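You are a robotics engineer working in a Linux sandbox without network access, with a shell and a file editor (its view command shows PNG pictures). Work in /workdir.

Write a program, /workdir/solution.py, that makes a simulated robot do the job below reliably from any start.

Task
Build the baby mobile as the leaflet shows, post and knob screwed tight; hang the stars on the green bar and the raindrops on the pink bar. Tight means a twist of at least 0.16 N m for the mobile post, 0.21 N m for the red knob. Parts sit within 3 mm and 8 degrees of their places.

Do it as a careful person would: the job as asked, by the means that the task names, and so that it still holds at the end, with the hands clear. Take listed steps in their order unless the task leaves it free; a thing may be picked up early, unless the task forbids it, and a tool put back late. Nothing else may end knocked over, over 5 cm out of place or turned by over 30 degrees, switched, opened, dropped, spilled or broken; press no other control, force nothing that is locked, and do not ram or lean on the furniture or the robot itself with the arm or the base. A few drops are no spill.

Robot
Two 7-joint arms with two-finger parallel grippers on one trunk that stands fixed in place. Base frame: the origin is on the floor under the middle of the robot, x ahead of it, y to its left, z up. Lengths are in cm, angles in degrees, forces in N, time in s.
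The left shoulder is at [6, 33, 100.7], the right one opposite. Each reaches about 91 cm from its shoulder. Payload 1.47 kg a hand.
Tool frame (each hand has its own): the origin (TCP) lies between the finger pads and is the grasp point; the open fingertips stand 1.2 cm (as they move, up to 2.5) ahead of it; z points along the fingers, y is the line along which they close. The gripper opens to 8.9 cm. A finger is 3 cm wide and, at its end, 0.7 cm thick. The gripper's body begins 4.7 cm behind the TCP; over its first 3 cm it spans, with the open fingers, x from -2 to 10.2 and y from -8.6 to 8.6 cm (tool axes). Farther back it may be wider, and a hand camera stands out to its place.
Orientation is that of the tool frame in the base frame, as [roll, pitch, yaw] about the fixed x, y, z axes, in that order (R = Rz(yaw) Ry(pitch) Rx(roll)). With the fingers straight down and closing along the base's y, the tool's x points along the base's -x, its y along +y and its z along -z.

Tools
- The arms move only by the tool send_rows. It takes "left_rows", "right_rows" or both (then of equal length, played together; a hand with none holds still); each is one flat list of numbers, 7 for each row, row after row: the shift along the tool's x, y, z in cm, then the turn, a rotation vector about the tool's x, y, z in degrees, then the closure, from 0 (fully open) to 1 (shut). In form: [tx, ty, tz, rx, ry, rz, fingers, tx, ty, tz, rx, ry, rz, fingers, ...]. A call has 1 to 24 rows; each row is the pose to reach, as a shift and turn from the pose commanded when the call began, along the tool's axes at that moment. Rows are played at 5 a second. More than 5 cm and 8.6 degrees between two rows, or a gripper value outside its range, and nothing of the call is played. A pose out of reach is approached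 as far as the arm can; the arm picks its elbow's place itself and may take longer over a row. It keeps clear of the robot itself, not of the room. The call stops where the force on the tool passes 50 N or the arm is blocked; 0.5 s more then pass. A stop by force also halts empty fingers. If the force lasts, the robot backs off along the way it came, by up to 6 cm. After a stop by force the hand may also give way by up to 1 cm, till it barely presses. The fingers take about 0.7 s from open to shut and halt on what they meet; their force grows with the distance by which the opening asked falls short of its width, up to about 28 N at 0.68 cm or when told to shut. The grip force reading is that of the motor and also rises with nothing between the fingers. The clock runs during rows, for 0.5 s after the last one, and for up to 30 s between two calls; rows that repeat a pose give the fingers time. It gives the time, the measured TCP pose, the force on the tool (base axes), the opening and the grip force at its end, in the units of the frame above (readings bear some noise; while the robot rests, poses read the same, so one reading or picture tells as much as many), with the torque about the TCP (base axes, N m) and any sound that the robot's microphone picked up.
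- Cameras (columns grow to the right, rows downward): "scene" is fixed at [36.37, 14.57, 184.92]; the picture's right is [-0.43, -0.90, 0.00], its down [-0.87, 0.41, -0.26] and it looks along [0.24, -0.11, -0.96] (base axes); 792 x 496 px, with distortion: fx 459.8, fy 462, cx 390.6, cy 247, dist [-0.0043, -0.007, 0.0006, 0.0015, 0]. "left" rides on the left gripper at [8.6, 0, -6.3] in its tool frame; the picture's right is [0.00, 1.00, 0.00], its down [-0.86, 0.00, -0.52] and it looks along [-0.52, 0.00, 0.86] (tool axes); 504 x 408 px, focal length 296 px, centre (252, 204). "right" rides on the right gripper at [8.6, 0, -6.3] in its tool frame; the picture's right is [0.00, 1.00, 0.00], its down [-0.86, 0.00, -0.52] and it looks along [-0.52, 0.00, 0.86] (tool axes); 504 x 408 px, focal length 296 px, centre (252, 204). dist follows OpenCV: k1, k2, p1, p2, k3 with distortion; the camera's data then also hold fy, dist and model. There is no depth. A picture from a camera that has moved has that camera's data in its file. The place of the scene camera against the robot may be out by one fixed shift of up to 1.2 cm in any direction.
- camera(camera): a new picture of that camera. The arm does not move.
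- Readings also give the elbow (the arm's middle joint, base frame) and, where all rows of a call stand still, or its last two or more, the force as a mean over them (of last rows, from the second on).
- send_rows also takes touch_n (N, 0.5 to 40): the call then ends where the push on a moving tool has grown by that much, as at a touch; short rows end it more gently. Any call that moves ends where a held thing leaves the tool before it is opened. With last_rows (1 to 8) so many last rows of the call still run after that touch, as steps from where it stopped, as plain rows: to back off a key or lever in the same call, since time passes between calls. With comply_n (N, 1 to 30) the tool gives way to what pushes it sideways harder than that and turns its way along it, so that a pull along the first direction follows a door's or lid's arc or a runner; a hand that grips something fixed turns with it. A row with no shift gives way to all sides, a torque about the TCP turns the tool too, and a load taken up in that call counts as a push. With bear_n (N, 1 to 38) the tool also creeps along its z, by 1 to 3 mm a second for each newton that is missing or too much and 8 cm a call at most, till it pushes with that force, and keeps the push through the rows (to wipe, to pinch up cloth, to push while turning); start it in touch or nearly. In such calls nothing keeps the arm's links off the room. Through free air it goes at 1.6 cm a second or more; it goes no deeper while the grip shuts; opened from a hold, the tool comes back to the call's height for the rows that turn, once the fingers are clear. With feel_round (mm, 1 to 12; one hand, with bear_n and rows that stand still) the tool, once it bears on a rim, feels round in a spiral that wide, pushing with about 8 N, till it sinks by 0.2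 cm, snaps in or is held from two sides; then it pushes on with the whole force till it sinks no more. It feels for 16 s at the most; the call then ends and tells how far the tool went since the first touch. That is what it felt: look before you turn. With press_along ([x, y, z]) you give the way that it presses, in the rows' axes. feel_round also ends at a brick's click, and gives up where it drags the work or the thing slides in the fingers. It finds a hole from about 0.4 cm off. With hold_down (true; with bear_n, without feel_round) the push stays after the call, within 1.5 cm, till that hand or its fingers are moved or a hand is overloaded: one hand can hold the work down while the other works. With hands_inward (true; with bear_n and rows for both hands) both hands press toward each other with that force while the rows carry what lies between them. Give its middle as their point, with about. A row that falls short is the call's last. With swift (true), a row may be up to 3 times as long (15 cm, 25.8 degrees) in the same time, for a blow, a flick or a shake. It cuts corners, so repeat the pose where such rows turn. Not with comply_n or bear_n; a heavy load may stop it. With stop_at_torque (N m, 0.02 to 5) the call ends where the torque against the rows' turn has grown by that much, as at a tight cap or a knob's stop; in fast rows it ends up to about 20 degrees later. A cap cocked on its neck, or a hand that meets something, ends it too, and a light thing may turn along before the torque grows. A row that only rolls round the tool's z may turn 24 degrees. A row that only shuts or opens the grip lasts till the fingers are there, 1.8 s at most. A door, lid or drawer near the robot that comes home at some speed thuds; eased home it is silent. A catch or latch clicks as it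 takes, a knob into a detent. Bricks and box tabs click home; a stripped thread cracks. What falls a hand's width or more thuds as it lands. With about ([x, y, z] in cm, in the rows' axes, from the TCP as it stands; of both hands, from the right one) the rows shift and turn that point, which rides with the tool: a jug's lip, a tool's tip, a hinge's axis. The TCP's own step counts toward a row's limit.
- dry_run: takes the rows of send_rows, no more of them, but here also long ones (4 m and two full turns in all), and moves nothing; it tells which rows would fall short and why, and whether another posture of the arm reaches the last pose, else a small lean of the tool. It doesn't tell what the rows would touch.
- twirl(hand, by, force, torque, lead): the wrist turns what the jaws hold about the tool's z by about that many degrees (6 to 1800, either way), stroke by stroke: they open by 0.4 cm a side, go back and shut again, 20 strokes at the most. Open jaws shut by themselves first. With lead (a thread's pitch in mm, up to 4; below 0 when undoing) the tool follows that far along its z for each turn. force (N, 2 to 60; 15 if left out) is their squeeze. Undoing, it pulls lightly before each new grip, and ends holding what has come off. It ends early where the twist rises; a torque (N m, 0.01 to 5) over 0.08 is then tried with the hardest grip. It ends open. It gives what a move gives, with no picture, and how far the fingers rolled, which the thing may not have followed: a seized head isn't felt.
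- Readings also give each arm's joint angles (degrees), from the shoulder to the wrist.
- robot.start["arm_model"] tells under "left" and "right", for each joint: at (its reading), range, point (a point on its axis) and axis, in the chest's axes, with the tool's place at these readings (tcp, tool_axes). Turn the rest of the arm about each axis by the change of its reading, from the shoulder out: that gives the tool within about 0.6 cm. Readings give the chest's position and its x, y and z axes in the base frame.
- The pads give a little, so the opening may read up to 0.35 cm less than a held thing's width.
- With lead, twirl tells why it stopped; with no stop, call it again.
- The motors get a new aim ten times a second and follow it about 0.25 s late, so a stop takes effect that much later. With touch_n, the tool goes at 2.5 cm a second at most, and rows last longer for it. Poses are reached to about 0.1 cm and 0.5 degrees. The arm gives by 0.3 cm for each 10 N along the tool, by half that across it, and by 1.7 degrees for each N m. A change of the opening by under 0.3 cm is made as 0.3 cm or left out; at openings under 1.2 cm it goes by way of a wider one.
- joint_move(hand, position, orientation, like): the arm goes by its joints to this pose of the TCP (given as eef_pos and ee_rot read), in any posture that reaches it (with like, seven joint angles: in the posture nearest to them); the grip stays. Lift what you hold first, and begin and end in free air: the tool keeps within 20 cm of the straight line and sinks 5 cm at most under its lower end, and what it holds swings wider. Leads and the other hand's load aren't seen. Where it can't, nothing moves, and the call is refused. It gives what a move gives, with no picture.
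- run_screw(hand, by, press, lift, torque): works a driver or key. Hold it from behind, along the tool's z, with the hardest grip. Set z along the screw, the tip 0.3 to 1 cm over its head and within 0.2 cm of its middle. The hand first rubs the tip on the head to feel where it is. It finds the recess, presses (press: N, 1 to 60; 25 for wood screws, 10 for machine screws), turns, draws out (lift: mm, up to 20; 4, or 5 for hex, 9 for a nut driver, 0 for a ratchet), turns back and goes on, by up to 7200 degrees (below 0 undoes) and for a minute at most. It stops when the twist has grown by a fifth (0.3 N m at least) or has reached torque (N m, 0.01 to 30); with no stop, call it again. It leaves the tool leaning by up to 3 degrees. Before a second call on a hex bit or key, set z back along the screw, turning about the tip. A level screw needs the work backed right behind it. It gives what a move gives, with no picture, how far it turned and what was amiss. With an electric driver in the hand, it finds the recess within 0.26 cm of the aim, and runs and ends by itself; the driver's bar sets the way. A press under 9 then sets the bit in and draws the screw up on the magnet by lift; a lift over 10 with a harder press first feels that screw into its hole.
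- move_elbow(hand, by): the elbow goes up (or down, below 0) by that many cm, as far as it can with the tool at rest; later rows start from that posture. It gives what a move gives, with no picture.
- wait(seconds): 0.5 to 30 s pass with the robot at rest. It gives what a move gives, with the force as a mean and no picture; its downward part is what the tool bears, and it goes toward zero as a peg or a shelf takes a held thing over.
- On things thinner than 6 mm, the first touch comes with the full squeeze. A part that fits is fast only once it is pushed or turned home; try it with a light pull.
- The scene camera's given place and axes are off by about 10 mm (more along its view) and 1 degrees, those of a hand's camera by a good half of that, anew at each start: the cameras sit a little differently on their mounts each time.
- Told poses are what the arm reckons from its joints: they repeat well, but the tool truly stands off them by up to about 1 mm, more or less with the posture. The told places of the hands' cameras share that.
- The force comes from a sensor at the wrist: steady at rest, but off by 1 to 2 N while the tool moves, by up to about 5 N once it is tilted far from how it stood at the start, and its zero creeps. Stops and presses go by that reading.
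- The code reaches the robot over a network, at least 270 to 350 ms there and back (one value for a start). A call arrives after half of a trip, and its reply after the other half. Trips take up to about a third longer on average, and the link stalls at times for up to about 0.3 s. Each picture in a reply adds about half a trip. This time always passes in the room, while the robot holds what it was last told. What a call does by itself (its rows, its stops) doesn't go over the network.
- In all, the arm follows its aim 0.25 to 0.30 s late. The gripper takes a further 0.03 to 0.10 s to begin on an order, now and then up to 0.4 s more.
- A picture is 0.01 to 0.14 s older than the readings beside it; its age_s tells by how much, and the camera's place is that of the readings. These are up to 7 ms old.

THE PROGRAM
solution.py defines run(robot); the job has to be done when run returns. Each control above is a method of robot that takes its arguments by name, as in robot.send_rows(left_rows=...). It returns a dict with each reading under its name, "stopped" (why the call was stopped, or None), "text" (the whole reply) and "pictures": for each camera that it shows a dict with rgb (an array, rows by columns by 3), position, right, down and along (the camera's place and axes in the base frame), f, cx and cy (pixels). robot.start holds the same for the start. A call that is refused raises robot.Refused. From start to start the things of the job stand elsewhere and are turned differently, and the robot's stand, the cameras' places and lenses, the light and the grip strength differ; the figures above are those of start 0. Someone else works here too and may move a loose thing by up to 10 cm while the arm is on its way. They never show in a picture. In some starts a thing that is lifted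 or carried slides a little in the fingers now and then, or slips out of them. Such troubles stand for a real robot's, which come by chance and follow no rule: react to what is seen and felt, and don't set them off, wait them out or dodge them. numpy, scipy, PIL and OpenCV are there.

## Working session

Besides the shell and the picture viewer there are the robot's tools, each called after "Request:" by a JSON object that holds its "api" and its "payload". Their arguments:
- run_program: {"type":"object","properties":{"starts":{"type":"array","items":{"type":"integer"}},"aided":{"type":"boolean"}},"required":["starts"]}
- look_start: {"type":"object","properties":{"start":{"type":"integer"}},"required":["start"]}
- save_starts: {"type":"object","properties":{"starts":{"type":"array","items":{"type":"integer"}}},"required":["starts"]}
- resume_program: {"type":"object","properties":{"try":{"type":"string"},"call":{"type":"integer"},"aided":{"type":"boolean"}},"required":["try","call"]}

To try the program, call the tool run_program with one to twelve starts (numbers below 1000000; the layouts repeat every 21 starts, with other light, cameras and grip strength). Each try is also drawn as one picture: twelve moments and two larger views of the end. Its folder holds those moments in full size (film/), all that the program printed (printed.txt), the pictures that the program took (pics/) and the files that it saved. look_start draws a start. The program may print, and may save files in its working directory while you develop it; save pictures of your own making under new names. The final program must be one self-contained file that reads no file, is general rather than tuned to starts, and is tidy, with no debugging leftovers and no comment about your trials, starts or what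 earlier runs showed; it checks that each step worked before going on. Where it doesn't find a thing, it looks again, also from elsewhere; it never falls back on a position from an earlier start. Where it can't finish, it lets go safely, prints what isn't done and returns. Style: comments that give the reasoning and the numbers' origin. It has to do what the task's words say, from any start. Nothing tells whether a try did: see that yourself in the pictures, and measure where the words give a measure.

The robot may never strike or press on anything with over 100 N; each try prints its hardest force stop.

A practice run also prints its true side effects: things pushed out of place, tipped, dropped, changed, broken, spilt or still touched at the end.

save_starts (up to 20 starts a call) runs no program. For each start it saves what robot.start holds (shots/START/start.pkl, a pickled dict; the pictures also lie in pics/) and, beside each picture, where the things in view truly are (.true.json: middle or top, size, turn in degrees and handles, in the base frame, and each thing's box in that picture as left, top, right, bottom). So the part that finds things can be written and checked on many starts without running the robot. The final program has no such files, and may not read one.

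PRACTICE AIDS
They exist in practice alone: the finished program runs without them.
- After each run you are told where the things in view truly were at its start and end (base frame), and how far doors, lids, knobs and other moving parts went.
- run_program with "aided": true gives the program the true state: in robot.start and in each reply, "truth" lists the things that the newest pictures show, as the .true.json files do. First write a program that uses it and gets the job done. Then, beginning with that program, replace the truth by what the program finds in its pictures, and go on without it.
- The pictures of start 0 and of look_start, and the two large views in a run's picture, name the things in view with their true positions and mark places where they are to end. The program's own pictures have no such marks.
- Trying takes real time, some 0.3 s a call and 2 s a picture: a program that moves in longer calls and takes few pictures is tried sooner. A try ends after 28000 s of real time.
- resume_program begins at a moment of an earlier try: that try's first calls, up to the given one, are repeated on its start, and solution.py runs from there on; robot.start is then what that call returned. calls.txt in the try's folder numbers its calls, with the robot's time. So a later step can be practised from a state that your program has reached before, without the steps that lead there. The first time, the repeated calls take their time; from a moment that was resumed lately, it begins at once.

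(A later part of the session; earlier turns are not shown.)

```bash
cd /workdir; cat m/6_job.py
```

```text
# ---------------------------------------------------------------- building the mobile

# Each part's height over its seat when its hole first meets the stud below it.
MEETS = {POST: 1.3, DRUM: 5.8, GREEN: 2.8, PINK: 2.0, KNOB: 1.2}
PITCH = 0.125  # of both threads, as for M8
STIFF = 0.09   # a twist that tells of the seat; a running thread takes about 0.03 N m
STUD = 26.8, 0.74  # the TCP's height that keeps the fingertips over the bars, and the stud's width
ATTEMPTS = 15


def top_hold(shape):
    """The TCP's height on the axis of a screw, and the screw's width there."""
    holds = on_axis(holds_of(shape)).dearer(0)
    return holds.poses[0, 2, 3], holds.widths[0]


class Job(Handling):
    """The leaflet's steps. Each can be begun again from whatever a failed attempt has left."""

    def add_to_mobile(self, part, seat, colour=None):
        self.mobile.shape = self.mobile.shape.plus(part.shape, seat, colour)
        self.bodies.remove(part)

    def remove_from_mobile(self, part):
        hung, self.hung = self.hung, {}
        self.mobile.shape = Shape('wood', [p for p in self.mobile.shape.pieces if p.colour != 'mask'])
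        self.bodies += hung
        part.pose, part.sure = self.mobile.pose @ hung.pop(part), False
        for other, seat in hung.items():
            self.book(other, seat)

    def sites(self):
        """Places for the foot where the builder can work upright over the mobile."""
        sites = grid(100, 1) + TABLE * Z
        # Only if the table stands far off may the foot's rim overhang its edge, by 1.5 cm at most.
        sites = sites[self.off_table(sites) < -6]
        excess = (np.maximum(level_distance(sites, self.builder.chain.shoulder) - NEAR, 0)
                  + 0.9 * np.maximum(self.off_table(sites) + 7.5, 0))
        return sites[excess < excess.min() + 0.3]

    def lanes(self, sites):
        """For each other thing and each site: whether it is in the foot's way, and their gap there."""
        lanes = np.linspace(place(self.mobile.pose) + 0 * sites, sites, 15)[..., :2]
        gaps = np.array([cKDTree(carry(body.pose, body.shape.skin)[:, :2]).query(lanes)[0]
                         for body in self.others(self.mobile)]) - 7.55
        # A part that lies close by the foot now is no hindrance if the foot leaves it behind.
        return gaps.min(1) < np.minimum(0.8, gaps[:, 0] - 0.1), gaps[:, -1]

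    def place_foot(self):
        """Slides the foot by its stud to one of the sites."""
        foot, shoulder, sites = self.mobile, self.builder.chain.shoulder, self.sites()
        for _ in range(12):
            if not foot.sure:
                self.find(foot)
            here = place(foot.pose)
            if level_distance(here, shoulder) < max(NEAR + 2, level_distance(sites, shoulder).max() + 1):
                return
            blocks, gaps = self.lanes(sites)
            best = (level_distance(sites, here) / 5 + 4 * blocks.sum(0)
                    + (ramp(gaps, 6, 0) * ~blocks).sum(0)).argmin()
            lane = shift(np.linspace(0 * here, sites[best] - here, 5)) @ foot.pose
            if blocks[:, best].any():
                self.clear_away(self.others(foot)[blocks[:, best].argmax()],
                                [foot.at(pose) for pose in lane], lane[-1])
            else:
                self.slide_foot(lane)
        raise Trouble('the foot stays out of reach')

    def make_room(self):
        """Moves the parts that the growing mobile would shut off."""
        for part in self.others(self.leaflet, self.mobile, self.post):
            for arms in [[self.user(part)]] + 4 * [self.arms]:  # if need be, it is handed on later
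                room = Room(self.others(part) + [Body('mobile', ENVELOPE, self.mobile.pose)])
                if self.handy(part, arms, room):
                    break
                self.clear_away(part, [], self.mobile.pose)

    def slide_foot(self, lane):
        foot, room, options = self.mobile, Room(self.others(self.mobile)), []
        for arm in self.arms:
            holds = holds_of(FOOT)
            for pose in lane[::2]:
                holds = usable(arm, room, pose, 0 * Z, holds)
            options.append((arm, holds))
        if not cheapest(options):
            raise Trouble('no hand reaches the stud of the foot')
        arm, holds = cheapest(options)
        self.take(arm, foot, holds)
        way = (place(lane[-1]) - place(arm.pose @ foot.pose)) * (X + Y)
        if norm(way - place(lane[-1]) + place(lane[0])) < 1:  # else it was moved, and the lane is void
            arm.feel(shift(way) @ arm.pose, 0.5, 12)
        self.sight(foot, [self.release(arm)])

    def sight_mobile(self, views):
        """Measures the mobile; it is sought round its place if it is not there."""
        mobile, hiding = self.mobile, self.hiding(self.mobile)
        result, = fit([mobile], [STANDING], views, hiding)
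        if result.support < CLOSE:
            self.believe(mobile, self.sought(mobile, views[-1:], hiding, mobile.middle))
            raise Trouble('the mobile is not where it was')
        # A lean of the fit comes from the camera's error; the top, which is nearest, is what counts.
        top = mobile.shape.corners[:, 2].max() * Z
        mobile.pose = frame(Z, result.body.pose[:3, 0], carry(result.body.pose, top[None])[0] - top)

    def bring(self, arm, goal):
        """Takes the held part to its way in, and measures both it and the mobile from there.

        The part hides its own place, so the hand looks from a little to each side; it arrives on
        the side away from the table's edge. The post, wood like the foot, only stands out against
        the table, so it goes farther out on that side, and does so last.
        """
        self.mobile.pose[2, 3] = TABLE
        entry = self.mobile.pose[:3, :3] @ goal.entry
        station = shift(entry) @ self.mobile.pose @ goal.seat @ inverse(arm.held.pose)
        side = unit(np.cross(entry, place(station @ arm.camera.told) - place(station @ arm.held.pose)))
        side = min(side, -side, key=lambda way: self.off_table(place(station) + way))
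        room, views, near = Room(self.others()), [], np.array((3.5, 2, 0))
        for offsets in (-near, (11, 8, *near)) if arm.held is self.post else (near, -near):
            peeks = shift(np.outer(offsets, side)) @ station
            free = (arm.strain(peeks) < 6) & (arm.clearance(room, peeks, arm.chain.solve(peeks)[0]) > 1)
            self.go(arm, peeks[free.argmax() if free.any() else -1])
            views.append(arm.look())
        if not self.check_grip(arm, views[-1]):
            raise Trouble(f'the {arm.held.name} sits oddly in the fingers')
        self.sight_mobile(views)

    def over_seat(self, part, seat, height, offset=(0, 0, 0)):
        """The tool pose that holds the part at that height over its seat, off by (x, y, twist)."""
        x, y, twist = offset
        return shift((x, y, height)) @ self.mobile.pose @ seat @ turn(twist * Z) @ inverse(part.pose)

    def height_over(self, part, seat):
        pose = part.holder.pose @ part.pose if part.holder else part.pose
        return pose[2, 3] - (self.mobile.pose @ seat)[2, 3]

    def lower(self, arm, part, seat, home=0.3):
        """Lowers the part over the stud or the post till it rests less than home over its seat.

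        The mobile tips at about 2 N sideways, so a part that misses the stud is lifted and tried
        again beside that spot. Once round the stud, it is rubbed into its 0.5 mm of play.
        """
        self.mobile.pose[2, 3] = TABLE
        meets, offset = MEETS[part.shape], np.zeros(3)
        arm.settle(self.over_seat(part, seat, meets + 0.8))
        idle, height, tries, rubs = arm.force, meets, 0, 0
        while tries < 36 and rubs < 10:
            if height > meets - 0.25:
                # A sunflower's seeds cover a disc evenly; a thread is caught from 0.8 mm off.
                offset = 0.07 * tries ** 0.5 * toward(137.5 * tries)
                if tries:
                    arm.settle(self.over_seat(part, seat, meets + 0.3, offset))
                caught = arm.feel(self.over_seat(part, seat, meets - 0.4, offset), 0.07, 2.5)
                tries += 1
            else:
                self.rub(arm, part, seat, offset, rubs)
                offset = offset + 0.05 * (arm.force - idle) * (X + Y)  # the post pushes it to the middle
                caught, rubs = False, rubs + 1
            if not (caught or arm.feel(self.over_seat(part, seat, -0.6, offset), 0.12, 2.5) or rubs):
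                arm.line(self.over_seat(part, seat, meets, offset), 1.5)
                raise Trouble(f'the {part.name} met nothing')
            height = self.height_over(part, seat)
            if height > meets + 0.15:  # it has slid down between the pads
                part.pose = shift((meets - height) * arm.pose[2, :3]) @ part.pose
            # Below the last edge, a part is only held askew and settles once it is let go.
            if height < home or rubs > 2 and height < 0.5:
                return
        arm.line(self.over_seat(part, seat, meets + 1, offset), 0.5)
        part.sure = False  # it may be held the wrong way round, so it is to be put down and taken anew
        raise Trouble(f'the {part.name} catches on the post')

    def rub(self, arm, part, seat, offset, number):
        """Spirals out and in again with a little twist, under a push that no bar swings from."""
        height, reach = self.height_over(part, seat), (0.3, 0.2, 0.4)[number % 3]
        spiral = [reach * np.sin(k * np.pi / 24) ** 0.7 * toward(35 * k + 100 * number)
                  + 1.5 * np.sin(k * np.pi / 4) * Z for k in range(1, 24)] + [0 * Z]
        arm.send([self.over_seat(part, seat, height, offset + each) for each in spiral],
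                 bear_n=2.5, press_along=(-arm.pose[2, :3]).tolist())
        arm.line(shift(0.12 * Z) @ arm.pose)

    def misfit(self, part, seat, views, slack):
        """The part's pose in its seat's frame as the views show it, or None if it is not there.

        Mobile and part are fitted in the same views, so the camera's error drops out.
        """
        mobile, others = self.mobile, self.others(self.mobile, part)
        whole = Body('mobile', mobile.shape.plus(part.shape, seat, 'mask'), mobile.pose)
        pose = fit([whole], [STANDING], views, others)[0].body.pose
        result, = fit([part.at(pose @ seat)], [slack], views, others + [mobile.at(pose)])
        return inverse(pose @ seat) @ result.body.pose if result.support > CLOSE else None

    def on_seat(self, part, seat, views):
        """The post centres a part, so only its height and its lean can be wrong."""
        error = self.misfit(part, seat, views, (0.03, 0.03, 1, 3, 3, 3))
        return error is not None and abs(error[2, 3]) < 0.4 and angle_between(error[:3, 2], Z) < 4

    def on_post(self, part, height):
        """Whether a loose part is round the mobile's axis, at most that high over its seat."""
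        return (not part.holder and level_distance(place(part.pose), place(self.mobile.pose)) < 0.6
                and abs(self.height_over(part, PLACES[part.shape][0])) < height)

    def locate_both(self, part):
        for body in (self.mobile, part):
            if not body.sure and not body.holder:
                self.find(body)

    def stack(self, part):
        """Puts the drum or a bar over the post."""
        self.locate_both(part)
        seat, entry = PLACES[part.shape][0], (MEETS[part.shape] + 1.5) * Z
        if self.on_post(part, 0.4) and (part is self.drum or part.pose[2, 2] > 0):
            views = self.inspect(part.middle)  # it has fallen into its place
        else:
            if part is not self.drum and part.pose[2, 2] * (-1 if part.holder else 1) < -0.4:
                self.turn_over(part)
            spins = turns(Z, (0, 180) if part is self.pink else range(0, 360, 30))
            goals = [Goal(seat @ spin, entry, (part is self.green) * self.crowding(spin)) for spin in spins]
            arm, goal = self.fetch(part, Errand([self.builder], goals))
            self.bring(arm, goal)
            self.lower(arm, part, goal.seat)
            views = [self.release(arm)]
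        if part is self.green:  # from now on the green bar gives the mobile its heading
            self.mobile.pose = frame(Z, part.pose[:3, 0], place(self.mobile.pose))
        if not self.on_seat(part, seat, views):
            part.sure = False
            raise Trouble(f'the {part.name} is not on its seat')
        self.add_to_mobile(part, seat)

    def crowding(self, spin):
        """A price for pegs that would stand out over the parts that are stacked next."""
        pegs = carry(self.mobile.pose @ spin, 13.8 * np.array([X, Y, -X, -Y]))
        return sum(3 * ramp(level_distance(pegs, body.middle).min(), 12, 4)
                   for body in (self.pink, self.knob) if body.pose is not None)

    # ------------------------------------------------------------ the two screws

    def screw(self, part, torque):
        self.locate_both(part)
        if not (self.on_post(part, MEETS[part.shape] - 0.35) and part.pose[2, 2] > 0.99):
            self.start_thread(part)
        self.tighten(part, torque)
        self.add_to_mobile(part, PLACES[part.shape][0])

    def start_thread(self, part):
        """Sets the post or the knob on its stud and turns it till the thread has taken it."""
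        seat, meets = PLACES[part.shape][0], MEETS[part.shape]
        goals = [Goal(seat @ spin, (meets + 1.5) * Z, 0) for spin in SPINS[::3]]
        arm, goal = self.fetch(part, Errand([self.builder], goals, on_axis))
        # The part is round, so the wrist may begin far back and have a long stroke before it.
        roll = -arm.outward * arm.chain.solve(self.over_seat(part, goal.seat, 0)[None])[0][0, 6]
        goal = goal._replace(seat=goal.seat @ turn((roll + 100) * Z))
        self.bring(arm, goal)
        self.lower(arm, part, goal.seat, meets - 0.4)
        stroke = [swing(arm.pose, place(self.mobile.pose), -angle * Z) for angle in range(8, 161, 8)]
        arm.send(stroke, bear_n=5, press_along=(-arm.pose[2, :3]).tolist())
        if not -0.2 < self.height_over(part, seat) < meets - 0.35:
            raise Trouble(f'the thread did not take the {part.name}')
        arm.unload()
        arm.let_go(2.5)

    def hover(self, point, width):
        """Opens the builder's fingers over a point; views from opposite sides cancel each other's error."""
        arm = self.builder
        arm.fingers(width + SPARE)
        self.go(arm, arm.upright(point + 3.5 * Z, 40))
        views = [arm.look()]
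        arm.roll_to(arm.pose @ turn(-180 * Z), -180)
        return views + [arm.look()]

    def tighten(self, part, torque):
        """Turns a screw, stroke by stroke, till the wrist has felt more than that twist."""
        arm, seat = self.builder, PLACES[part.shape][0]
        over, width = top_hold(part.shape)
        views = self.hover(place(part.pose) + over * Z, width)
        if not self.believe(part, fit([part], [UPRIGHT], views, self.hiding(part))[0]):
            part.sure = self.mobile.sure = False
            raise Trouble(f'the {part.name} is not where it was')
        self.mobile.pose[:2, 3] = carry(part.pose, over * Z[None])[0, :2]
        height, rolled, twists = max(self.height_over(part, seat), 0), 0, []
        for _ in range(16):
            start = arm.upright(place(self.mobile.pose @ seat) + (over + height) * Z, -140)
            if rolled:
                arm.roll_to(start, -rolled)
            else:
                arm.approach(start)
            # A push keeps the foot from turning, but uses up some of the pads' hold; if the twist
            # falls short, more push and less are tried by turns.
            rolled, twist = self.stroke(part, (5, 8, 3)[len(twists) % 3], torque + 0.07)
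            height = max(height - PITCH * rolled / 360, 0)
            twists += [twist] if twist > STIFF else []
            # The reading is good to 0.02 N m. A weak grip may not give all of the margin aimed at.
            if max(twists, default=0) > torque + (0.07 if len(twists) < 3 else 0.03):
                break
        else:
            raise Trouble(f'the {part.name} does not get tight')
        arm.let_go(BACK)
        views = self.hover(place(self.mobile.pose @ seat) + over * Z, width)
        if part is self.knob:  # the bars may have turned along
            self.believe(self.mobile, self.turned(self.mobile.pose, views, self.others(self.mobile)))
        if not self.on_seat(part, seat, views):
            raise Trouble(f'the {part.name} is tight but not on its seat')

    def stroke(self, part, push, enough):
        """Grips a screw, turns it and lets go; returns the angle and the highest twist read.

        The pads slip at about 0.3 N m and would then roll the mobile sideways. So the hand turns
        fast only while the thread runs freely; else by steps of 4 degrees, each adding 0.06 N m.
        """
        arm, width = self.builder, top_hold(part.shape)[1]
        idle, weight, top = arm.torque[2], arm.force[2], arm.pose[2, 3]
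        rolled, twists, steps = 0, [0], 4
        held = arm.grip(width)
        while held and rolled < (290 if steps else 230) and max(twists) < enough:
            before = arm.pose
            if steps:
                stopped = arm.send(before @ turns(Z, (2, 4)), bear_n=push)
                twists.append(arm.torque[2] - idle)
            else:
                stopped = arm.send(before @ turns(Z, (15, 30, 45, 60)), bear_n=push, stop_at_torque=STIFF)
            steps = 4 if stopped or arm.torque[2] - idle > STIFF else max(steps - 1, 0)
            rolled += rotation_vector(inverse(before) @ arm.pose)[2]
            held = arm.gap > width - 0.5
            # Slipping pads also sink, and must not come to rub on the bar under the knob.
            if np.greater(twists, STIFF).sum() > 8 or top - arm.pose[2, 3] > 0.45:
                break
        if not held:
            part.sure = self.mobile.sure = False
            raise Trouble(f'the {part.name} is not between the fingers')
        # The arm has given 0.03 cm for each newton, and would lurch if let go under that load.
        arm.send([arm.pose @ shift(-0.03 * (arm.force[2] - weight) * Z)])
        arm.fingers(width + SPARE)
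        return rolled, max(twists)

    # ------------------------------------------------------------ the ornaments

    def turn_mobile(self, angle):
        """Turns the whole mobile clockwise, so that neither thread comes loose.

        It goes in portions, since after half a turn the two ends of a bar could not be told apart.
        """
        for _ in range(6):
            if angle < 10:
                return
            before = self.mobile.pose
            self.move_mobile(angle / np.ceil(angle / 151))
            angle += rotation_vector(inverse(before) @ self.mobile.pose)[2]
        raise Trouble('the mobile does not turn')

    def move_mobile(self, angle, way=0 * X):
        """Lifts the mobile by its knob, or else by the post's stud, to turn it and carry it that way."""
        arm, mobile, (over, width) = self.builder, self.mobile, top_hold(KNOB)
        top = PLACES[KNOB][0][2, 3] + over
        if self.knob in self.bodies:
            top, width = STUD
        self.sight_mobile(self.hover(place(mobile.pose) + top * Z, width))
        start = arm.upright(place(mobile.pose) + top * Z, -angle / 2)
        arm.roll_to(shift(3.5 * Z) @ start, 140 - angle / 2)
        arm.approach(start)
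        if not arm.grip(width):
            mobile.sure = False
            raise Trouble('the fingers did not get the mobile')
        # A dragged foot would take as much twist as the pads hold, or would tip the mobile.
        lift = 0.6 + norm(way) / 25
        arm.line(shift(lift * Z) @ start, 0.15)
        # It starts and stops gently, so that the ornaments do not swing.
        ease = (1 - np.cos(np.linspace(0, np.pi, 25)[1:])) / 2
        arm.send(shift(np.outer(ease, way)) @ arm.pose @ turns(Z, angle * ease))
        arm.feel(shift((start[2, 3] - 0.1 - arm.pose[2, 3]) * Z) @ arm.pose, 0.1, 5)
        mobile.pose = shift((place(arm.pose) - place(start)) * (X + Y)) @ mobile.pose
        arm.let_go(BACK)
        # The pads may have slipped, so it has turned by anything up to that angle.
        views = [arm.look()]
        self.believe(mobile, self.turned(mobile.pose @ turn(-angle / 2 * Z), views, self.others(mobile)))
        self.sight_mobile(views)

    def free(self, body):
        """A part that has fallen close by the mobile is freed by carrying the mobile off."""
        here, sites = place(self.mobile.pose), self.sites()
        sites = sites[level_distance(sites, here) < 20]
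        if self.post not in self.bodies and 7 < level_distance(body.middle, here) < 22 and len(sites):
            blocks, gaps = self.lanes(sites)
            prices = ramp(gaps, 10, 0).sum(0) + level_distance(sites, here) / 25
            order = np.argsort(prices)
            sites = sites[order[~blocks.any(0)[order]]]
            for site in sites[np.sort(thin(sites, 4))[:8]]:
                mobile = self.mobile.at(shift(site - here) @ self.mobile.pose)
                if self.handy(body, self.arms, Room(self.others(body, self.mobile) + [mobile])):
                    return self.move_mobile(0, site - here)
        return super().free(body)

    def pegs(self, shape, angle=0):
        """The goals for an ornament, priced for the mobile turned by that angle.

        The ring goes over a free peg's end bead, centred on the peg.
        """
        pose = self.mobile.pose @ turn(-angle * Z)
        return [Goal(shift(PLAY * Z) @ seat, 4.5 * seat[:3, 2],
                     0.5 * self.hazard(place(pose @ seat @ shift(4.5 * Z))))
                for seat in self.free_seats(shape)]

    def choose_ornament(self, loose):
        """The one to hang next, and by how much to turn the mobile for it; None if no turn helps."""
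        options = []
        for angle, part in itertools.product(range(0, 271, 30), loose):
            mobile = self.mobile.at(self.mobile.pose @ turn(-angle * Z))
            errand = Errand(self.arms, self.pegs(part.shape, angle))
            plan = self.plan(part, errand, Room(self.others(part, self.mobile) + [mobile]), mobile.pose)
            if plan:
                options.append((plan[2].prices[0] + 2.5 * (angle > 0) + angle / 200, part, angle))
        return min(options, key=lambda option: option[0], default=(0, loose[0], None))[1:]

    def prepare(self, loose):
        """Turns the mobile, and if need be moves an ornament, so that one can be hung; returns it."""
        for _ in range(6):
            part, angle = self.choose_ornament(loose)
            if angle == 0 or angle and not part.holder:
                self.turn_mobile(angle)
                return part
            if part.holder:
                self.move_aside(part, Errand([part.holder]))
                continue
            if not self.handy(part, self.arms, Room(self.others(part))):
                # Midway between two bars, a hand has the most room to get at it.
                bearing = heading(carry(inverse(self.mobile.pose), part.middle[None])[0])
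                self.turn_mobile((55 - bearing) % 90 - 10)
            self.clear_away(part, [], self.mobile.pose)
        raise Trouble(f'there is no way to hang the {part.name}')

    def hang(self, shape):
        """Hangs one more ornament of this kind on its bar."""
        loose = [body for body in self.bodies if body.shape is shape]
        loose = [body for body in loose if body.holder] or loose
        for part in loose:
            self.locate_both(part)
        for part, goal in itertools.product(loose, self.pegs(shape)):
            seat = shift(-PLAY * Z) @ goal.seat
            if not part.holder and norm(place(part.pose) - place(self.mobile.pose @ seat)) < 1:
                if self.hangs(part, seat, self.inspect(part.middle)):  # it has fallen into its place
                    return self.book(part, seat)
        part = self.prepare(loose)
        arm, goal = self.fetch(part, Errand(self.arms, self.pegs(shape)))
        self.bring(arm, goal)
        seat, home = shift(-PLAY * Z) @ goal.seat, self.over_seat(part, goal.seat, 0)
        outside = shift(self.mobile.pose[:3, :3] @ goal.entry) @ home
        arm.settle(outside)
        if arm.feel(home, 0.2, 2):
            arm.line(outside, 1)
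            raise Trouble(f'the {part.name} met the end of its peg')
        self.sight_mobile([arm.look()])
        arm.settle(self.over_seat(part, seat, 0.1))
        # The view along the peg is a poor judge of depth, so a doubt is settled from above.
        if not (self.hangs(part, seat, [self.release(arm)]) or self.hangs(part, seat, self.inspect(part.middle))):
            part.sure = False
            raise Trouble(f'the {part.name} does not hang in its place')
        self.book(part, seat)

    def hangs(self, part, seat, views):
        """Whether it hangs near the middle of the free peg; gravity sees to the rest."""
        error = self.misfit(part, seat, views, (0.5, 0.5, 0.3, 8, 8, 8))
        return error is not None and norm(error[:2, 3]) < 0.5 and abs(error[2, 3]) < 0.3

    def book(self, part, seat):
        # It may swing, so it is no guide to the mobile's pose; it only hides and hinders.
        self.hung[part] = seat
        self.add_to_mobile(part, seat, 'mask')

    def review(self):
        """Checks with the hands clear that nothing has been knocked off its peg meanwhile."""
        for arm in self.arms:
            self.park(arm)
        view = self.scene()
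        for part, seat in list(self.hung.items()):
            pose = self.mobile.pose @ seat
            if view.sample(tint(part.shape.colour, view.rgb), carry(pose, part.shape.skin)).mean() > 0.3:
                continue
            self.remove_from_mobile(part)
            if self.hangs(part, seat, self.inspect(place(pose))):
                self.book(part, seat)
        while len(self.hung) < 4:
            self.hang(next(body.shape for body in self.bodies if body.shape in (STAR, RAINDROP)))
        for arm in self.arms:
            self.park(arm)

    # ------------------------------------------------------------ when an attempt fails

    def attempt(self, step, *arguments):
        """Tries a step till it works; False if it never does."""
        # A bad picture can leave a fit or a choice with nothing to work on, which numpy refuses.
        setbacks = Trouble, self.robot.Refused, ValueError, IndexError
        for number in range(ATTEMPTS):
            if number % 3 == 2:  # what keeps failing may rest on a wrong belief
                for body in self.others():
                    body.sure = False
            try:
                step(*arguments)
                return True
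            except setbacks as setback:
                print(f'Trying again: {setback}.')
            for arm in self.arms:
                with contextlib.suppress(*setbacks):
                    self.withdraw(arm)
        return False

    def withdraw(self, arm):
        """Gets a hand away from whatever it was at."""
        if arm.held is self.mobile:
            arm.unload()
        if arm.pose[2, 3] > TABLE + 33 or arm.parked:  # well over the finished mobile
            return
        if not arm.held and arm.closure == 1:
            arm.fingers(arm.gap + SPARE)
        ways = [straight(arm.pose, shift(BACK * way) @ arm.pose, 1.0) for way in (Z, -arm.pose[:3, 2])]
        room = Room(self.others())
        best = max(ways[:1] if arm.held else ways, key=lambda poses: arm.leeway(room, poses).mean())
        arm.feel(best[-1], 0.5, 6)

    def give_up(self):
        """Puts down what is held and takes the hands away."""
        def clear():
            for arm in self.arms:
                if arm.held:
                    self.move_aside(arm.held, Errand([arm]))
            for arm in self.arms:
                self.park(arm)

        self.attempt(clear)


def run(robot):
    job = Job(robot)
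    steps = [('looking round', job.survey), ('finding the parts', job.find_rest),
             ('placing the foot', job.place_foot), ('making room', job.make_room),
             ('screwing the post tight', job.screw, job.post, 0.16),
             ('stacking the drum', job.stack, job.drum),
             ('stacking the green bar', job.stack, job.green),
             ('stacking the pink bar', job.stack, job.pink),
             ('screwing the knob tight', job.screw, job.knob, 0.21),
             ('hanging the first star', job.hang, STAR), ('hanging the second star', job.hang, STAR),
             ('hanging the first raindrop', job.hang, RAINDROP),
             ('hanging the second raindrop', job.hang, RAINDROP), ('the last check', job.review)]
    for number, (name, *step) in enumerate(steps):
        if not job.attempt(*step):
            job.give_up()
            print('Not done:', ', '.join(name for name, *_ in steps[number:]) + '.')
            return
        print(f'Done: {name}.')
```

```bash
cd /workdir; cat m/5_handle.py
```

```text
# ---------------------------------------------------------------- taking and putting down

BACK = 5.0      # the straight way of the empty hand to and from a part
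LIFT = 5.0 * Z  # the straight way of a part from and to the table
NEAR = 61.0     # within this distance of its shoulder a hand works upright over the mobile
FLOOR = 0.24    # the least height of the fingers over the table

# A place for a part in the mobile's frame, the way to it from free air, and its price.
Goal = namedtuple('Goal', 'seat entry price')
# What a part is fetched for: by which arms, to which goals, and a choice of the holds that suit.
Errand = namedtuple('Errand', 'arms goals suitable', defaults=((), lambda holds: holds))


def usable(arm, room, pose, entry, holds, enough=np.inf):
    """The holds that work for a part at this pose, with what they cost there.

    The hand has to fit round the part, come and go along its own axis, and take the part along
    the entry. The cheapest holds are checked first, until there are enough.
    """
    tools = pose @ holds.poses
    prices = np.full(holds.count, np.inf)
    for width in np.unique(holds.widths):
        balls = np.vstack([hand_balls(width), hand_balls(width + SPARE)])
        same = np.flatnonzero(holds.widths == width)
        lowest = (tools[same, 2, :3] @ balls[:, :3].T - balls[:, 3]).min(1) + tools[same, 2, 3]
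        prices[same[lowest > TABLE + FLOOR]] = 0
    prices[tools[:, 2, 2] > 0.42] = np.inf  # the wrist would hang down to the table
    for stations in (tools, tools @ shift(-BACK * Z), shift(entry) @ tools):
        left = prices < np.inf
        prices[left] = np.maximum(prices[left], arm.strain(stations[left]) if left.any() else 0)
    # Fingers that point upward, or a camera below them, lose the table as a plain background.
    holds = holds.dearer(prices + 2 * ramp(tools[:, 2, 0], -0.2, -0.8) + 4 * ramp(tools[:, 2, 2], 0, 1))
    prices = np.full(holds.count, np.inf)
    for first in range(0, holds.count, 200):
        batch = holds.where(slice(first, first + 200))
        tools = pose @ batch.poses
        gaps = np.min([room.gap(*arm.chain.links(arm.chain.solve(each)[0])) - spare for each, spare
                       in ((tools, 1.5), (tools @ shift(-BACK * Z), 0.5), (shift(entry) @ tools, 0.5))], 0)
        for width in np.unique(batch.widths):
            same = batch.widths == width
            for share in (0, 0.5, 1):
                empty, loaded = tools[same] @ shift(-share * BACK * Z), shift(share * entry) @ tools[same]
                gaps[same] = np.min([gaps[same], room.hand_gap(empty, width + SPARE, False),
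                                     room.hand_gap(loaded, width, False)], 0)
        prices[first:first + 200] = np.where(gaps > 0.35, 2.5 * ramp(gaps, 2, 0.35) ** 2, np.inf)
        if np.isfinite(prices).sum() >= enough:
            break
    return holds.dearer(prices)


def on_axis(holds):
    """The holds from above whose TCP is on the part's axis, as nearly as a real grip gets."""
    return holds.where((holds.poses[:, 2, 2] < -0.99) & (norm(place(holds.poses)[:, :2]) < 0.55))


def by_end(holds):
    """The holds near a bar's +x end that come from its underside, slanting toward its middle."""
    along = holds.poses[:, :3, 2]
    tips = place(holds.poses) + fingertip(2.4) * along
    return holds.where((tips[:, 0] > 6.9) & (along[:, 0] < -0.45) & (along[:, 2] > 0.45))


def on_end(pose, angle=68):
    """A lying bar's pose with its +x end raised by that angle, about the bead at its other end."""
    return pose @ swing(np.eye(4), -13.1 * X, -angle * Y)


def laying_arc(pose, hold):
    """The tool's way from a bar that stands on its end, till the bar lies and the tool is upright."""
    start = on_end(pose) @ hold
    upright = unit(np.cross(Z, start[:3, 2])) * angle_between(start[:3, 2], -Z)
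    pads = [place(on_end(pose, angle) @ shift((8.3, 0, -0.3))) for angle in range(68, 3, -4)]
    return np.array([shift(point - pads[0]) @ swing(start, pads[0], min(k / 13, 1) * upright)
                     for k, point in enumerate(pads)])


def cheapest(options):
    """The option whose last item, a Holds, has the lowest price; None if all are empty."""
    return min((option for option in options if option[-1].count),
               key=lambda option: option[-1].prices[0], default=None)


class Handling(Bench):
    """Gets parts into a hand in the way that their next step needs."""

    def builder(self):
        """The arm that stacks and screws: the one on the side where those parts lie."""
        parts = [b.middle for b in (self.post, self.drum, self.green, self.pink, self.knob)]
        return self.nearest_arm(np.mean(parts, 0))

    def user(self, part):
        return self.nearest_arm(part.middle) if part.shape in (STAR, RAINDROP) else self.builder

    def way_out(self, body):
        """How a loose part leaves its place: up, or off the peg that it hangs on."""
        if body.pose[2, 3] < TABLE + 15:
            return LIFT * (body is not self.mobile)
        if body.shape in (STAR, RAINDROP):
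            return 4 * unit((place(body.pose) - place(self.mobile.pose)) * (X + Y))
        return (TABLE + 28 - body.pose[2, 3]) * Z

    def ways_to_take(self, arm, body, room, holds):
        """Those of the holds that work where the body lies; if it is in a hand, the one it has."""
        if not body.holder:
            return usable(arm, room, body.pose, self.way_out(body), holds)
        own = Holds(inverse(body.pose)[None], np.array([arm.gap]), np.zeros(1))
        return own.where(np.array([body.holder is arm]))

    def plan(self, body, errand, room, base=None):
        """The cheapest (arm, goal, holds) that gets the body to a goal in one go, or None.

        base: the frame that the goals are given in, if it is not the mobile as it stands.
        """
        pose, suitable, options = self.mobile.pose if base is None else base, errand.suitable, []
        for arm in errand.arms:
            holds = suitable(self.ways_to_take(arm, body, room, suitable(holds_of(body.shape))))
            options += [(arm, goal, usable(arm, room, pose @ goal.seat, pose[:3, :3] @ goal.entry,
                                           holds.dearer(goal.price), 60)) for goal in errand.goals]
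        return cheapest(options)

    def fetch(self, body, errand):
        """Gets the body into a hand that can take it to a goal; returns that arm and goal."""
        for _ in range(12):
            if not body.holder and not body.sure:
                self.find(body)
            firm = not body.holder or body.sure and self.check_grip(body.holder, body.holder.look())
            plan = firm and self.plan(body, errand, Room(self.others(body)))
            if not plan:
                self.move_aside(body, errand)
            elif body.holder:
                return plan[:2]
            else:
                self.take(plan[0], body, plan[2])
        raise Trouble(f'there is no way to hold the {body.name}')

    def take(self, arm, body, wanted):
        """Looks from afar and from near, grips the body by one of the holds, and lifts it."""
        holds, views = wanted, []
        for back in (14, BACK, BACK, BACK, BACK):
            station = body.pose @ holds.poses[:1] @ shift(-back * Z)
            if back > BACK and (arm.strain(station) > 3 or Room(self.others()).hand_gap(station, OPEN) < 2):
                continue
            arm.fingers(holds.widths[0] + SPARE)
            self.go(arm, station[0])
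            views = views[-1:] + [arm.look()]
            self.sight(body, views)
            self.refresh(views[-1], body)
            holds = self.ways_to_take(arm, body, Room(self.others(body)), wanted)
            if not holds.count:
                raise Trouble(f'the {body.name} cannot be taken as planned')
            steps = inverse(arm.pose) @ body.pose @ holds.poses @ shift(-BACK * Z)
            astray = norm(place(steps)) / 1.5 + norm(rotation_vector(steps)) / 12
            best = (holds.prices + 0.3 * astray).argmin()
            holds = holds.where([best])
            if astray[best] < 1.5:
                break
        else:
            raise Trouble(f'the {body.name} does not stay put')
        grasp, width, way_out = body.pose @ holds.poses[0], holds.widths[0], self.way_out(body)
        arm.fingers(width + SPARE)
        arm.line(grasp @ shift(-(BACK - 1) * Z))
        arm.approach(grasp)
        if not arm.grip(width):
            body.sure = False
            arm.missed.append(grasp)
            raise Trouble(f'the fingers did not get the {body.name}')
        # The pads centre the part and square it up; along them it stays where it lay.
        short = inverse(arm.pose) @ grasp
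        body.pose = shift(place(short) * (X + Z)) @ turn(rotation_vector(short) * Y) @ inverse(holds.poses[0])
        body.holder, arm.held = arm, body
        result, = fit([body], [GRIPPED], [arm.look()], self.others())
        arm.first_seen = result.body.pose if result.support > CLOSE else body.pose
        arm.gripped = body.pose = body.pose if alike(body.pose, arm.first_seen, 0.4, 4) else arm.first_seen
        arm.line(shift(way_out) @ arm.pose, 1.5)

    def check_grip(self, arm, view):
        """Measures how the part sits between the pads, since it may have slid or swung.

        One view from so near is off by up to 2 mm, but always alike: only the change since the
        first view of this grip counts.
        """
        body, others = arm.held, self.others()
        result, = fit([body.at(arm.first_seen)], [GRIPPED], [view], others)
        for steps, doubt in ((range(-1, 2), 0.8), (range(-4, 5), 0.65)):
            if result.support < doubt:
                swings = [0] if body.shape is KNOB else steps  # a near ball does not show its swing
                poses = [shift((x, 0, z)) @ swing(body.pose, 2 * Z, 18 * k * Y)
                         for x, z, k in itertools.product(steps, (0, 1), swings)]
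                if body.shape in (STAR, RAINDROP):  # the ring can also roll between the pads
                    poses += [*body.pose @ turns(Z, range(-36, 37, 6))]
                best = max((fit([body.at(pose)], [GRIPPED], [view], others)[0] for pose in poses),
                           key=lambda each: each.worth)
                result = best if best.worth > 1.2 * result.worth else result
        if not self.believe(body, result):
            return False
        # A shift along the line of sight hardly shows, and the fit wanders by 5 mm that way.
        sight, change = unit(place(body.pose) - place(view.camera.told)), place(body.pose - arm.first_seen)
        still = alike(shift(-0.85 * sight * (sight @ change)) @ body.pose, arm.first_seen, 0.14, 2.6)
        body.pose = arm.gripped if still else body.pose @ inverse(arm.first_seen) @ arm.gripped
        return True

    def release(self, arm):
        """Lets go and backs off; returns a view of what was let go."""
        arm.unload()
        arm.let_go(BACK)
        return arm.look()

    def free_places(self, body, user, room, site):
        """(price, pose) of places on the table that suit the user's arm, cheapest first."""
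        here = carry(body.holder.pose, body.middle[None])[0] if body.holder else body.middle
        spots = grid(100, 2.5) + TABLE * Z
        spots = spots[self.off_table(spots) < -3]
        prices = (0.3 * np.maximum(np.abs(level_distance(spots, user.chain.shoulder) - 52) - 7, 0)
                  + 0.02 * level_distance(spots, here)
                  + 4 * ramp(level_distance(spots, site), 26, 10)    # the hand needs room there
                  + 2 * ramp(self.off_table(spots), -10, -3))         # it may be nudged, or roll
        spots, prices = spots[prices < prices.min() + 8], prices[prices < prices.min() + 8]
        core, found = 0.6 * body.shape.corners + 0.4 * body.shape.centre, []
        for number, rest in enumerate(body.shape.rests):
            for yaw in turns(Z, range(0, 360, 30)):
                poses = shift(spots) @ yaw @ rest
                gaps = room.body_gap(poses, body.shape, False)
                total = prices + 4 * number + 3 * ramp(gaps, 4, 1.5)
                good = np.flatnonzero((gaps > 1.5) & (self.off_table(carry(poses, core)).max(1) < -1))
                good = good[np.argsort(total[good])]
                good = good[np.sort(thin(spots[good], 7))[:8]]
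                found += zip(total[good], poses[good])
        return sorted(found, key=lambda each: each[0])

    def ways_to_put(self, body, ways, room, places, over=0):
        """(arm, pose, holds) for the first 30 places that one of the ways reaches, cheapest first."""
        options = (cheapest((arm, twin, usable(arm, room, shift(over * Z) @ twin, LIFT, holds.dearer(price), 60))
                            for arm, holds in ways.items() for twin in body.shape.rolled(pose))
                   for price, pose in places)
        return sorted(itertools.islice(filter(None, options), 30), key=lambda option: option[2].prices[0])

    def move_aside(self, body, errand, coming=()):
        """Puts the body where the errand can be done from, or else at least somewhere better.

        coming: bodies that stand for room that will be needed later; the last is the mobile.
        """
        room, later = Room(self.others(body)), Room([*self.others(body), *coming])
        ways = {arm: self.ways_to_take(arm, body, room, holds_of(body.shape)) for arm in self.arms}
        if not any(holds.count for holds in ways.values()):
            return self.free(body)
        site = place((self.mobile, *coming)[-1].pose)
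        user = min(errand.arms, key=lambda arm: level_distance(arm.chain.shoulder, site))
        places = self.free_places(body, user, later, site)
        options = self.ways_to_put(body, ways, room, places)
        if body.holder and not options:
            # Anywhere will do; if the part has slid, the fingertips may meet the table before it.
            anywhere = self.free_places(body, body.holder, later, site)
            options = (self.ways_to_put(body, ways, room, anywhere)
                       or self.ways_to_put(body, ways, room, anywhere, 1.2))
        if not options:
            if body.holder:
                raise Trouble(f'there is no place for the {body.name}')
            return self.free(body)

        def serves(pose, errand=errand, base=None):
            there = Body(body.name, body.shape, pose)
            return self.plan(there, errand, later, base) if errand.goals else self.handy(there, errand.arms, later)

        choice = next((option for option in options if serves(option[1])), None)
        if not choice:  # it takes two moves, and the first has to lead on to a place that serves
            good = itertools.islice(filter(serves, (pose for _, pose in places[:48:5])), 4)
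            onward = Errand(self.arms, [Goal(pose, LIFT, 0) for pose in good])
            choice = next((option for option in options if serves(option[1], onward, np.eye(4))), options[0])
        arm, pose, holds = choice
        if not body.holder:
            self.take(arm, body, holds)
        self.set_down(arm, pose)

    def handy(self, body, arms, room):
        """Whether one of the arms can take the body without much strain."""
        holds = holds_of(body.shape)
        return any((usable(arm, room, body.pose, LIFT, holds, 1).prices < 6).any() for arm in arms)

    def set_down(self, arm, pose):
        body = arm.held
        self.go(arm, shift(LIFT) @ pose @ inverse(body.pose))
        view = arm.look()
        self.check_grip(arm, view)
        self.refresh(view)
        if Room(self.others()).body_gap(pose[None], body.shape, False) < 0.7:
            raise Trouble(f'the place for the {body.name} is taken')
        goal = pose @ inverse(body.pose)
        if not (arm.feel(shift(1.0 * Z) @ goal, 0.4, 6) or arm.feel(shift(-2.5 * Z) @ goal, 0.12)):
            raise Trouble(f'the {body.name} did not meet the table')
        view = self.release(arm)
        body.pose = pose
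        self.sight(body, [view])

    def turn_over(self, bar):
        """Rights a bar that lies upside down, which no grip on the table can do by itself.

        Held by one end, it is stood on its other end, a little past upright. Then the hand comes
        down in an arc, and the bar swings between the pads till it lies on its proper side.
        """
        arm, room, goals = self.builder, Room(self.others(bar)), []
        usual = frame(Z - X, -Z, (10, 0, -2))  # a hold at 45 degrees, the camera away from the table
        for price, pose in self.free_places(bar, arm, room, place(self.mobile.pose)):
            arc = laying_arc(pose, usual)
            if pose[2, 2] > 0.9 and room.hand_gap(arc, 2.4 + SPARE, False).min() > 1:
                goals.append(Goal(inverse(self.mobile.pose) @ on_end(pose), LIFT, price + arm.strain(arc).max()))
        goals = sorted((goal for goal in goals if goal.price < np.inf), key=lambda goal: goal.price)[:12]
        if not goals:
            raise Trouble(f'there is no room to turn the {bar.name} over')
        pose = on_end(self.mobile.pose @ self.fetch(bar, Errand([arm], goals, by_end))[1].seat, -68)
        arc = laying_arc(pose, inverse(bar.pose))
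        self.go(arm, shift(LIFT) @ arc[0])
        arm.feel(shift(-Z) @ arc[0], 0.3)
        if not arm.send(arc[1:], touch_n=20):
            arm.feel(shift(-2.5 * Z) @ arc[-1], 0.15, 6)
        view = self.release(arm)
        bar.pose = pose
        self.sight(bar, [view])

    def free(self, body):
        """Helps a part that no hand can take: by a push, or by taking a neighbour away."""
        room, shoulder = Room(self.others(body)), self.nearest_arm(body.middle).chain.shoulder
        offsets = []
        for offset in carry(turns(Z, range(0, 360, 20)), np.outer((2.5, 5), X)).reshape(-1, 3):
            poses = shift(np.linspace(0 * offset, offset, 6)) @ body.pose
            gaps = np.minimum(room.body_gap(poses, body.shape, False), 2.5)  # room for a finger
            there = body.at(poses[-1])
            before, after = (max(level_distance(b.middle, shoulder), NEAR) for b in (body, there))
            if (gaps.min() > min(gaps[0], 1) - 0.2
                    and self.off_table(there.middle) < max(self.off_table(body.middle), -2)):
                gain = before - after + gaps[-1] - gaps[0] + 6 * self.handy(there, self.arms, room)
                offsets += [(gain, offset)] if gain > 1.5 else []
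        for _, offset in sorted(offsets, key=lambda each: -each[0]):
            ways = [way for arm in self.arms for way in self.ways_to_push(arm, body, offset, room)]
            if ways:
                return self.push(body, *min(ways, key=lambda way: way[0])[1:])
        own = Room([body])
        near = [b for b in self.others(body, self.leaflet, self.mobile)
                if own.body_gap(b.pose[None], b.shape, False)[0] < Room.FAR
                and self.handy(b, self.arms, Room(self.others(b)))]
        if not near:
            raise Trouble(f'the {body.name} is out of reach')
        neighbour = min(near, key=lambda b: level_distance(b.middle, shoulder))
        lane = shift(np.outer((0, 5, 10), unit((shoulder - body.middle) * (X + Y)))) @ body.pose
        return self.clear_away(neighbour, [body.at(pose) for pose in lane], self.mobile.pose)

    def ways_to_push(self, arm, body, offset, room):
        """(price, arm, start, end) for the shut fingers to push the body by that offset."""
        own, tips, way = Room([body]), hand_balls(0), unit(offset)
        out, across = unit((body.middle - arm.chain.shoulder) * (X + Y)), np.cross(Z, way)
        breadth = np.ptp(carry(body.pose, body.shape.skin) @ across)
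        leans = [toward(heading(out) + aside) * np.tan(np.radians(tilt))
                 for tilt in (20, 32, 43) for aside in (0, -45, 45)]
        for share, lean, roll in itertools.product(
                (0, -0.3, 0.3) if breadth > 12 else (0,), [0, *leans], range(0, 360, 90)):
            tool = frame(lean - Z, way) @ turn(roll * Z)
            height = TABLE + 0.4 - (carry(tool, tips[:, :3])[:, 2] - tips[:, 3]).min()
            aim = (body.middle + share * breadth * across - fingertip(0) * tool[:3, 2]) * (X + Y) + height * Z
            poses = shift(aim - np.outer(np.arange(body.shape.radius + 6, 0, -0.4), way)) @ tool
            free = np.minimum.accumulate(own.hand_gap(poses, 0, False)) > 1.0
            if free[0] and not free[-1]:
                start = poses[free.sum() - 1]
                path = shift([LIFT, *np.linspace(0 * way, offset + way, 5)]) @ start
                # Fingers that slant back over the part tend to wedge on top of it.
                price = arm.strain(path).max() + 2 * abs(share) + 3 * ramp(np.sum(lean * way), -0.35, -0.9)
                if price < np.inf and min(room.hand_gap(path, 0, False).min(),
                                          room.gap(*arm.chain.links(arm.chain.solve(path)[0])).min() - 1) > 0.5:
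                    yield price, arm, start, path[-1]

    def push(self, body, arm, start, end):
        arm.fingers(0)
        self.go(arm, shift(LIFT) @ start)
        was = body.middle
        self.sight(body, [arm.look()])
        if level_distance(was, body.middle) < 0.7:
            arm.approach(start)
            arm.feel(end, 0.2, 8)
            way = place(arm.pose) - place(start)
            body.pose, body.sure = shift(0.8 * way * (X + Y)) @ body.pose, False
            arm.line(shift(-0.8 * unit(way)) @ arm.pose)
            arm.line(shift(LIFT) @ arm.pose)

    def clear_away(self, part, lane, site):
        """Takes a part out of a lane of bodies, and away from the mobile that will stand at the site."""
        if not part.sure:
            self.find(part)
        self.move_aside(part, Errand([self.user(part)]), [*lane, Body('mobile', ENVELOPE, site)])
```

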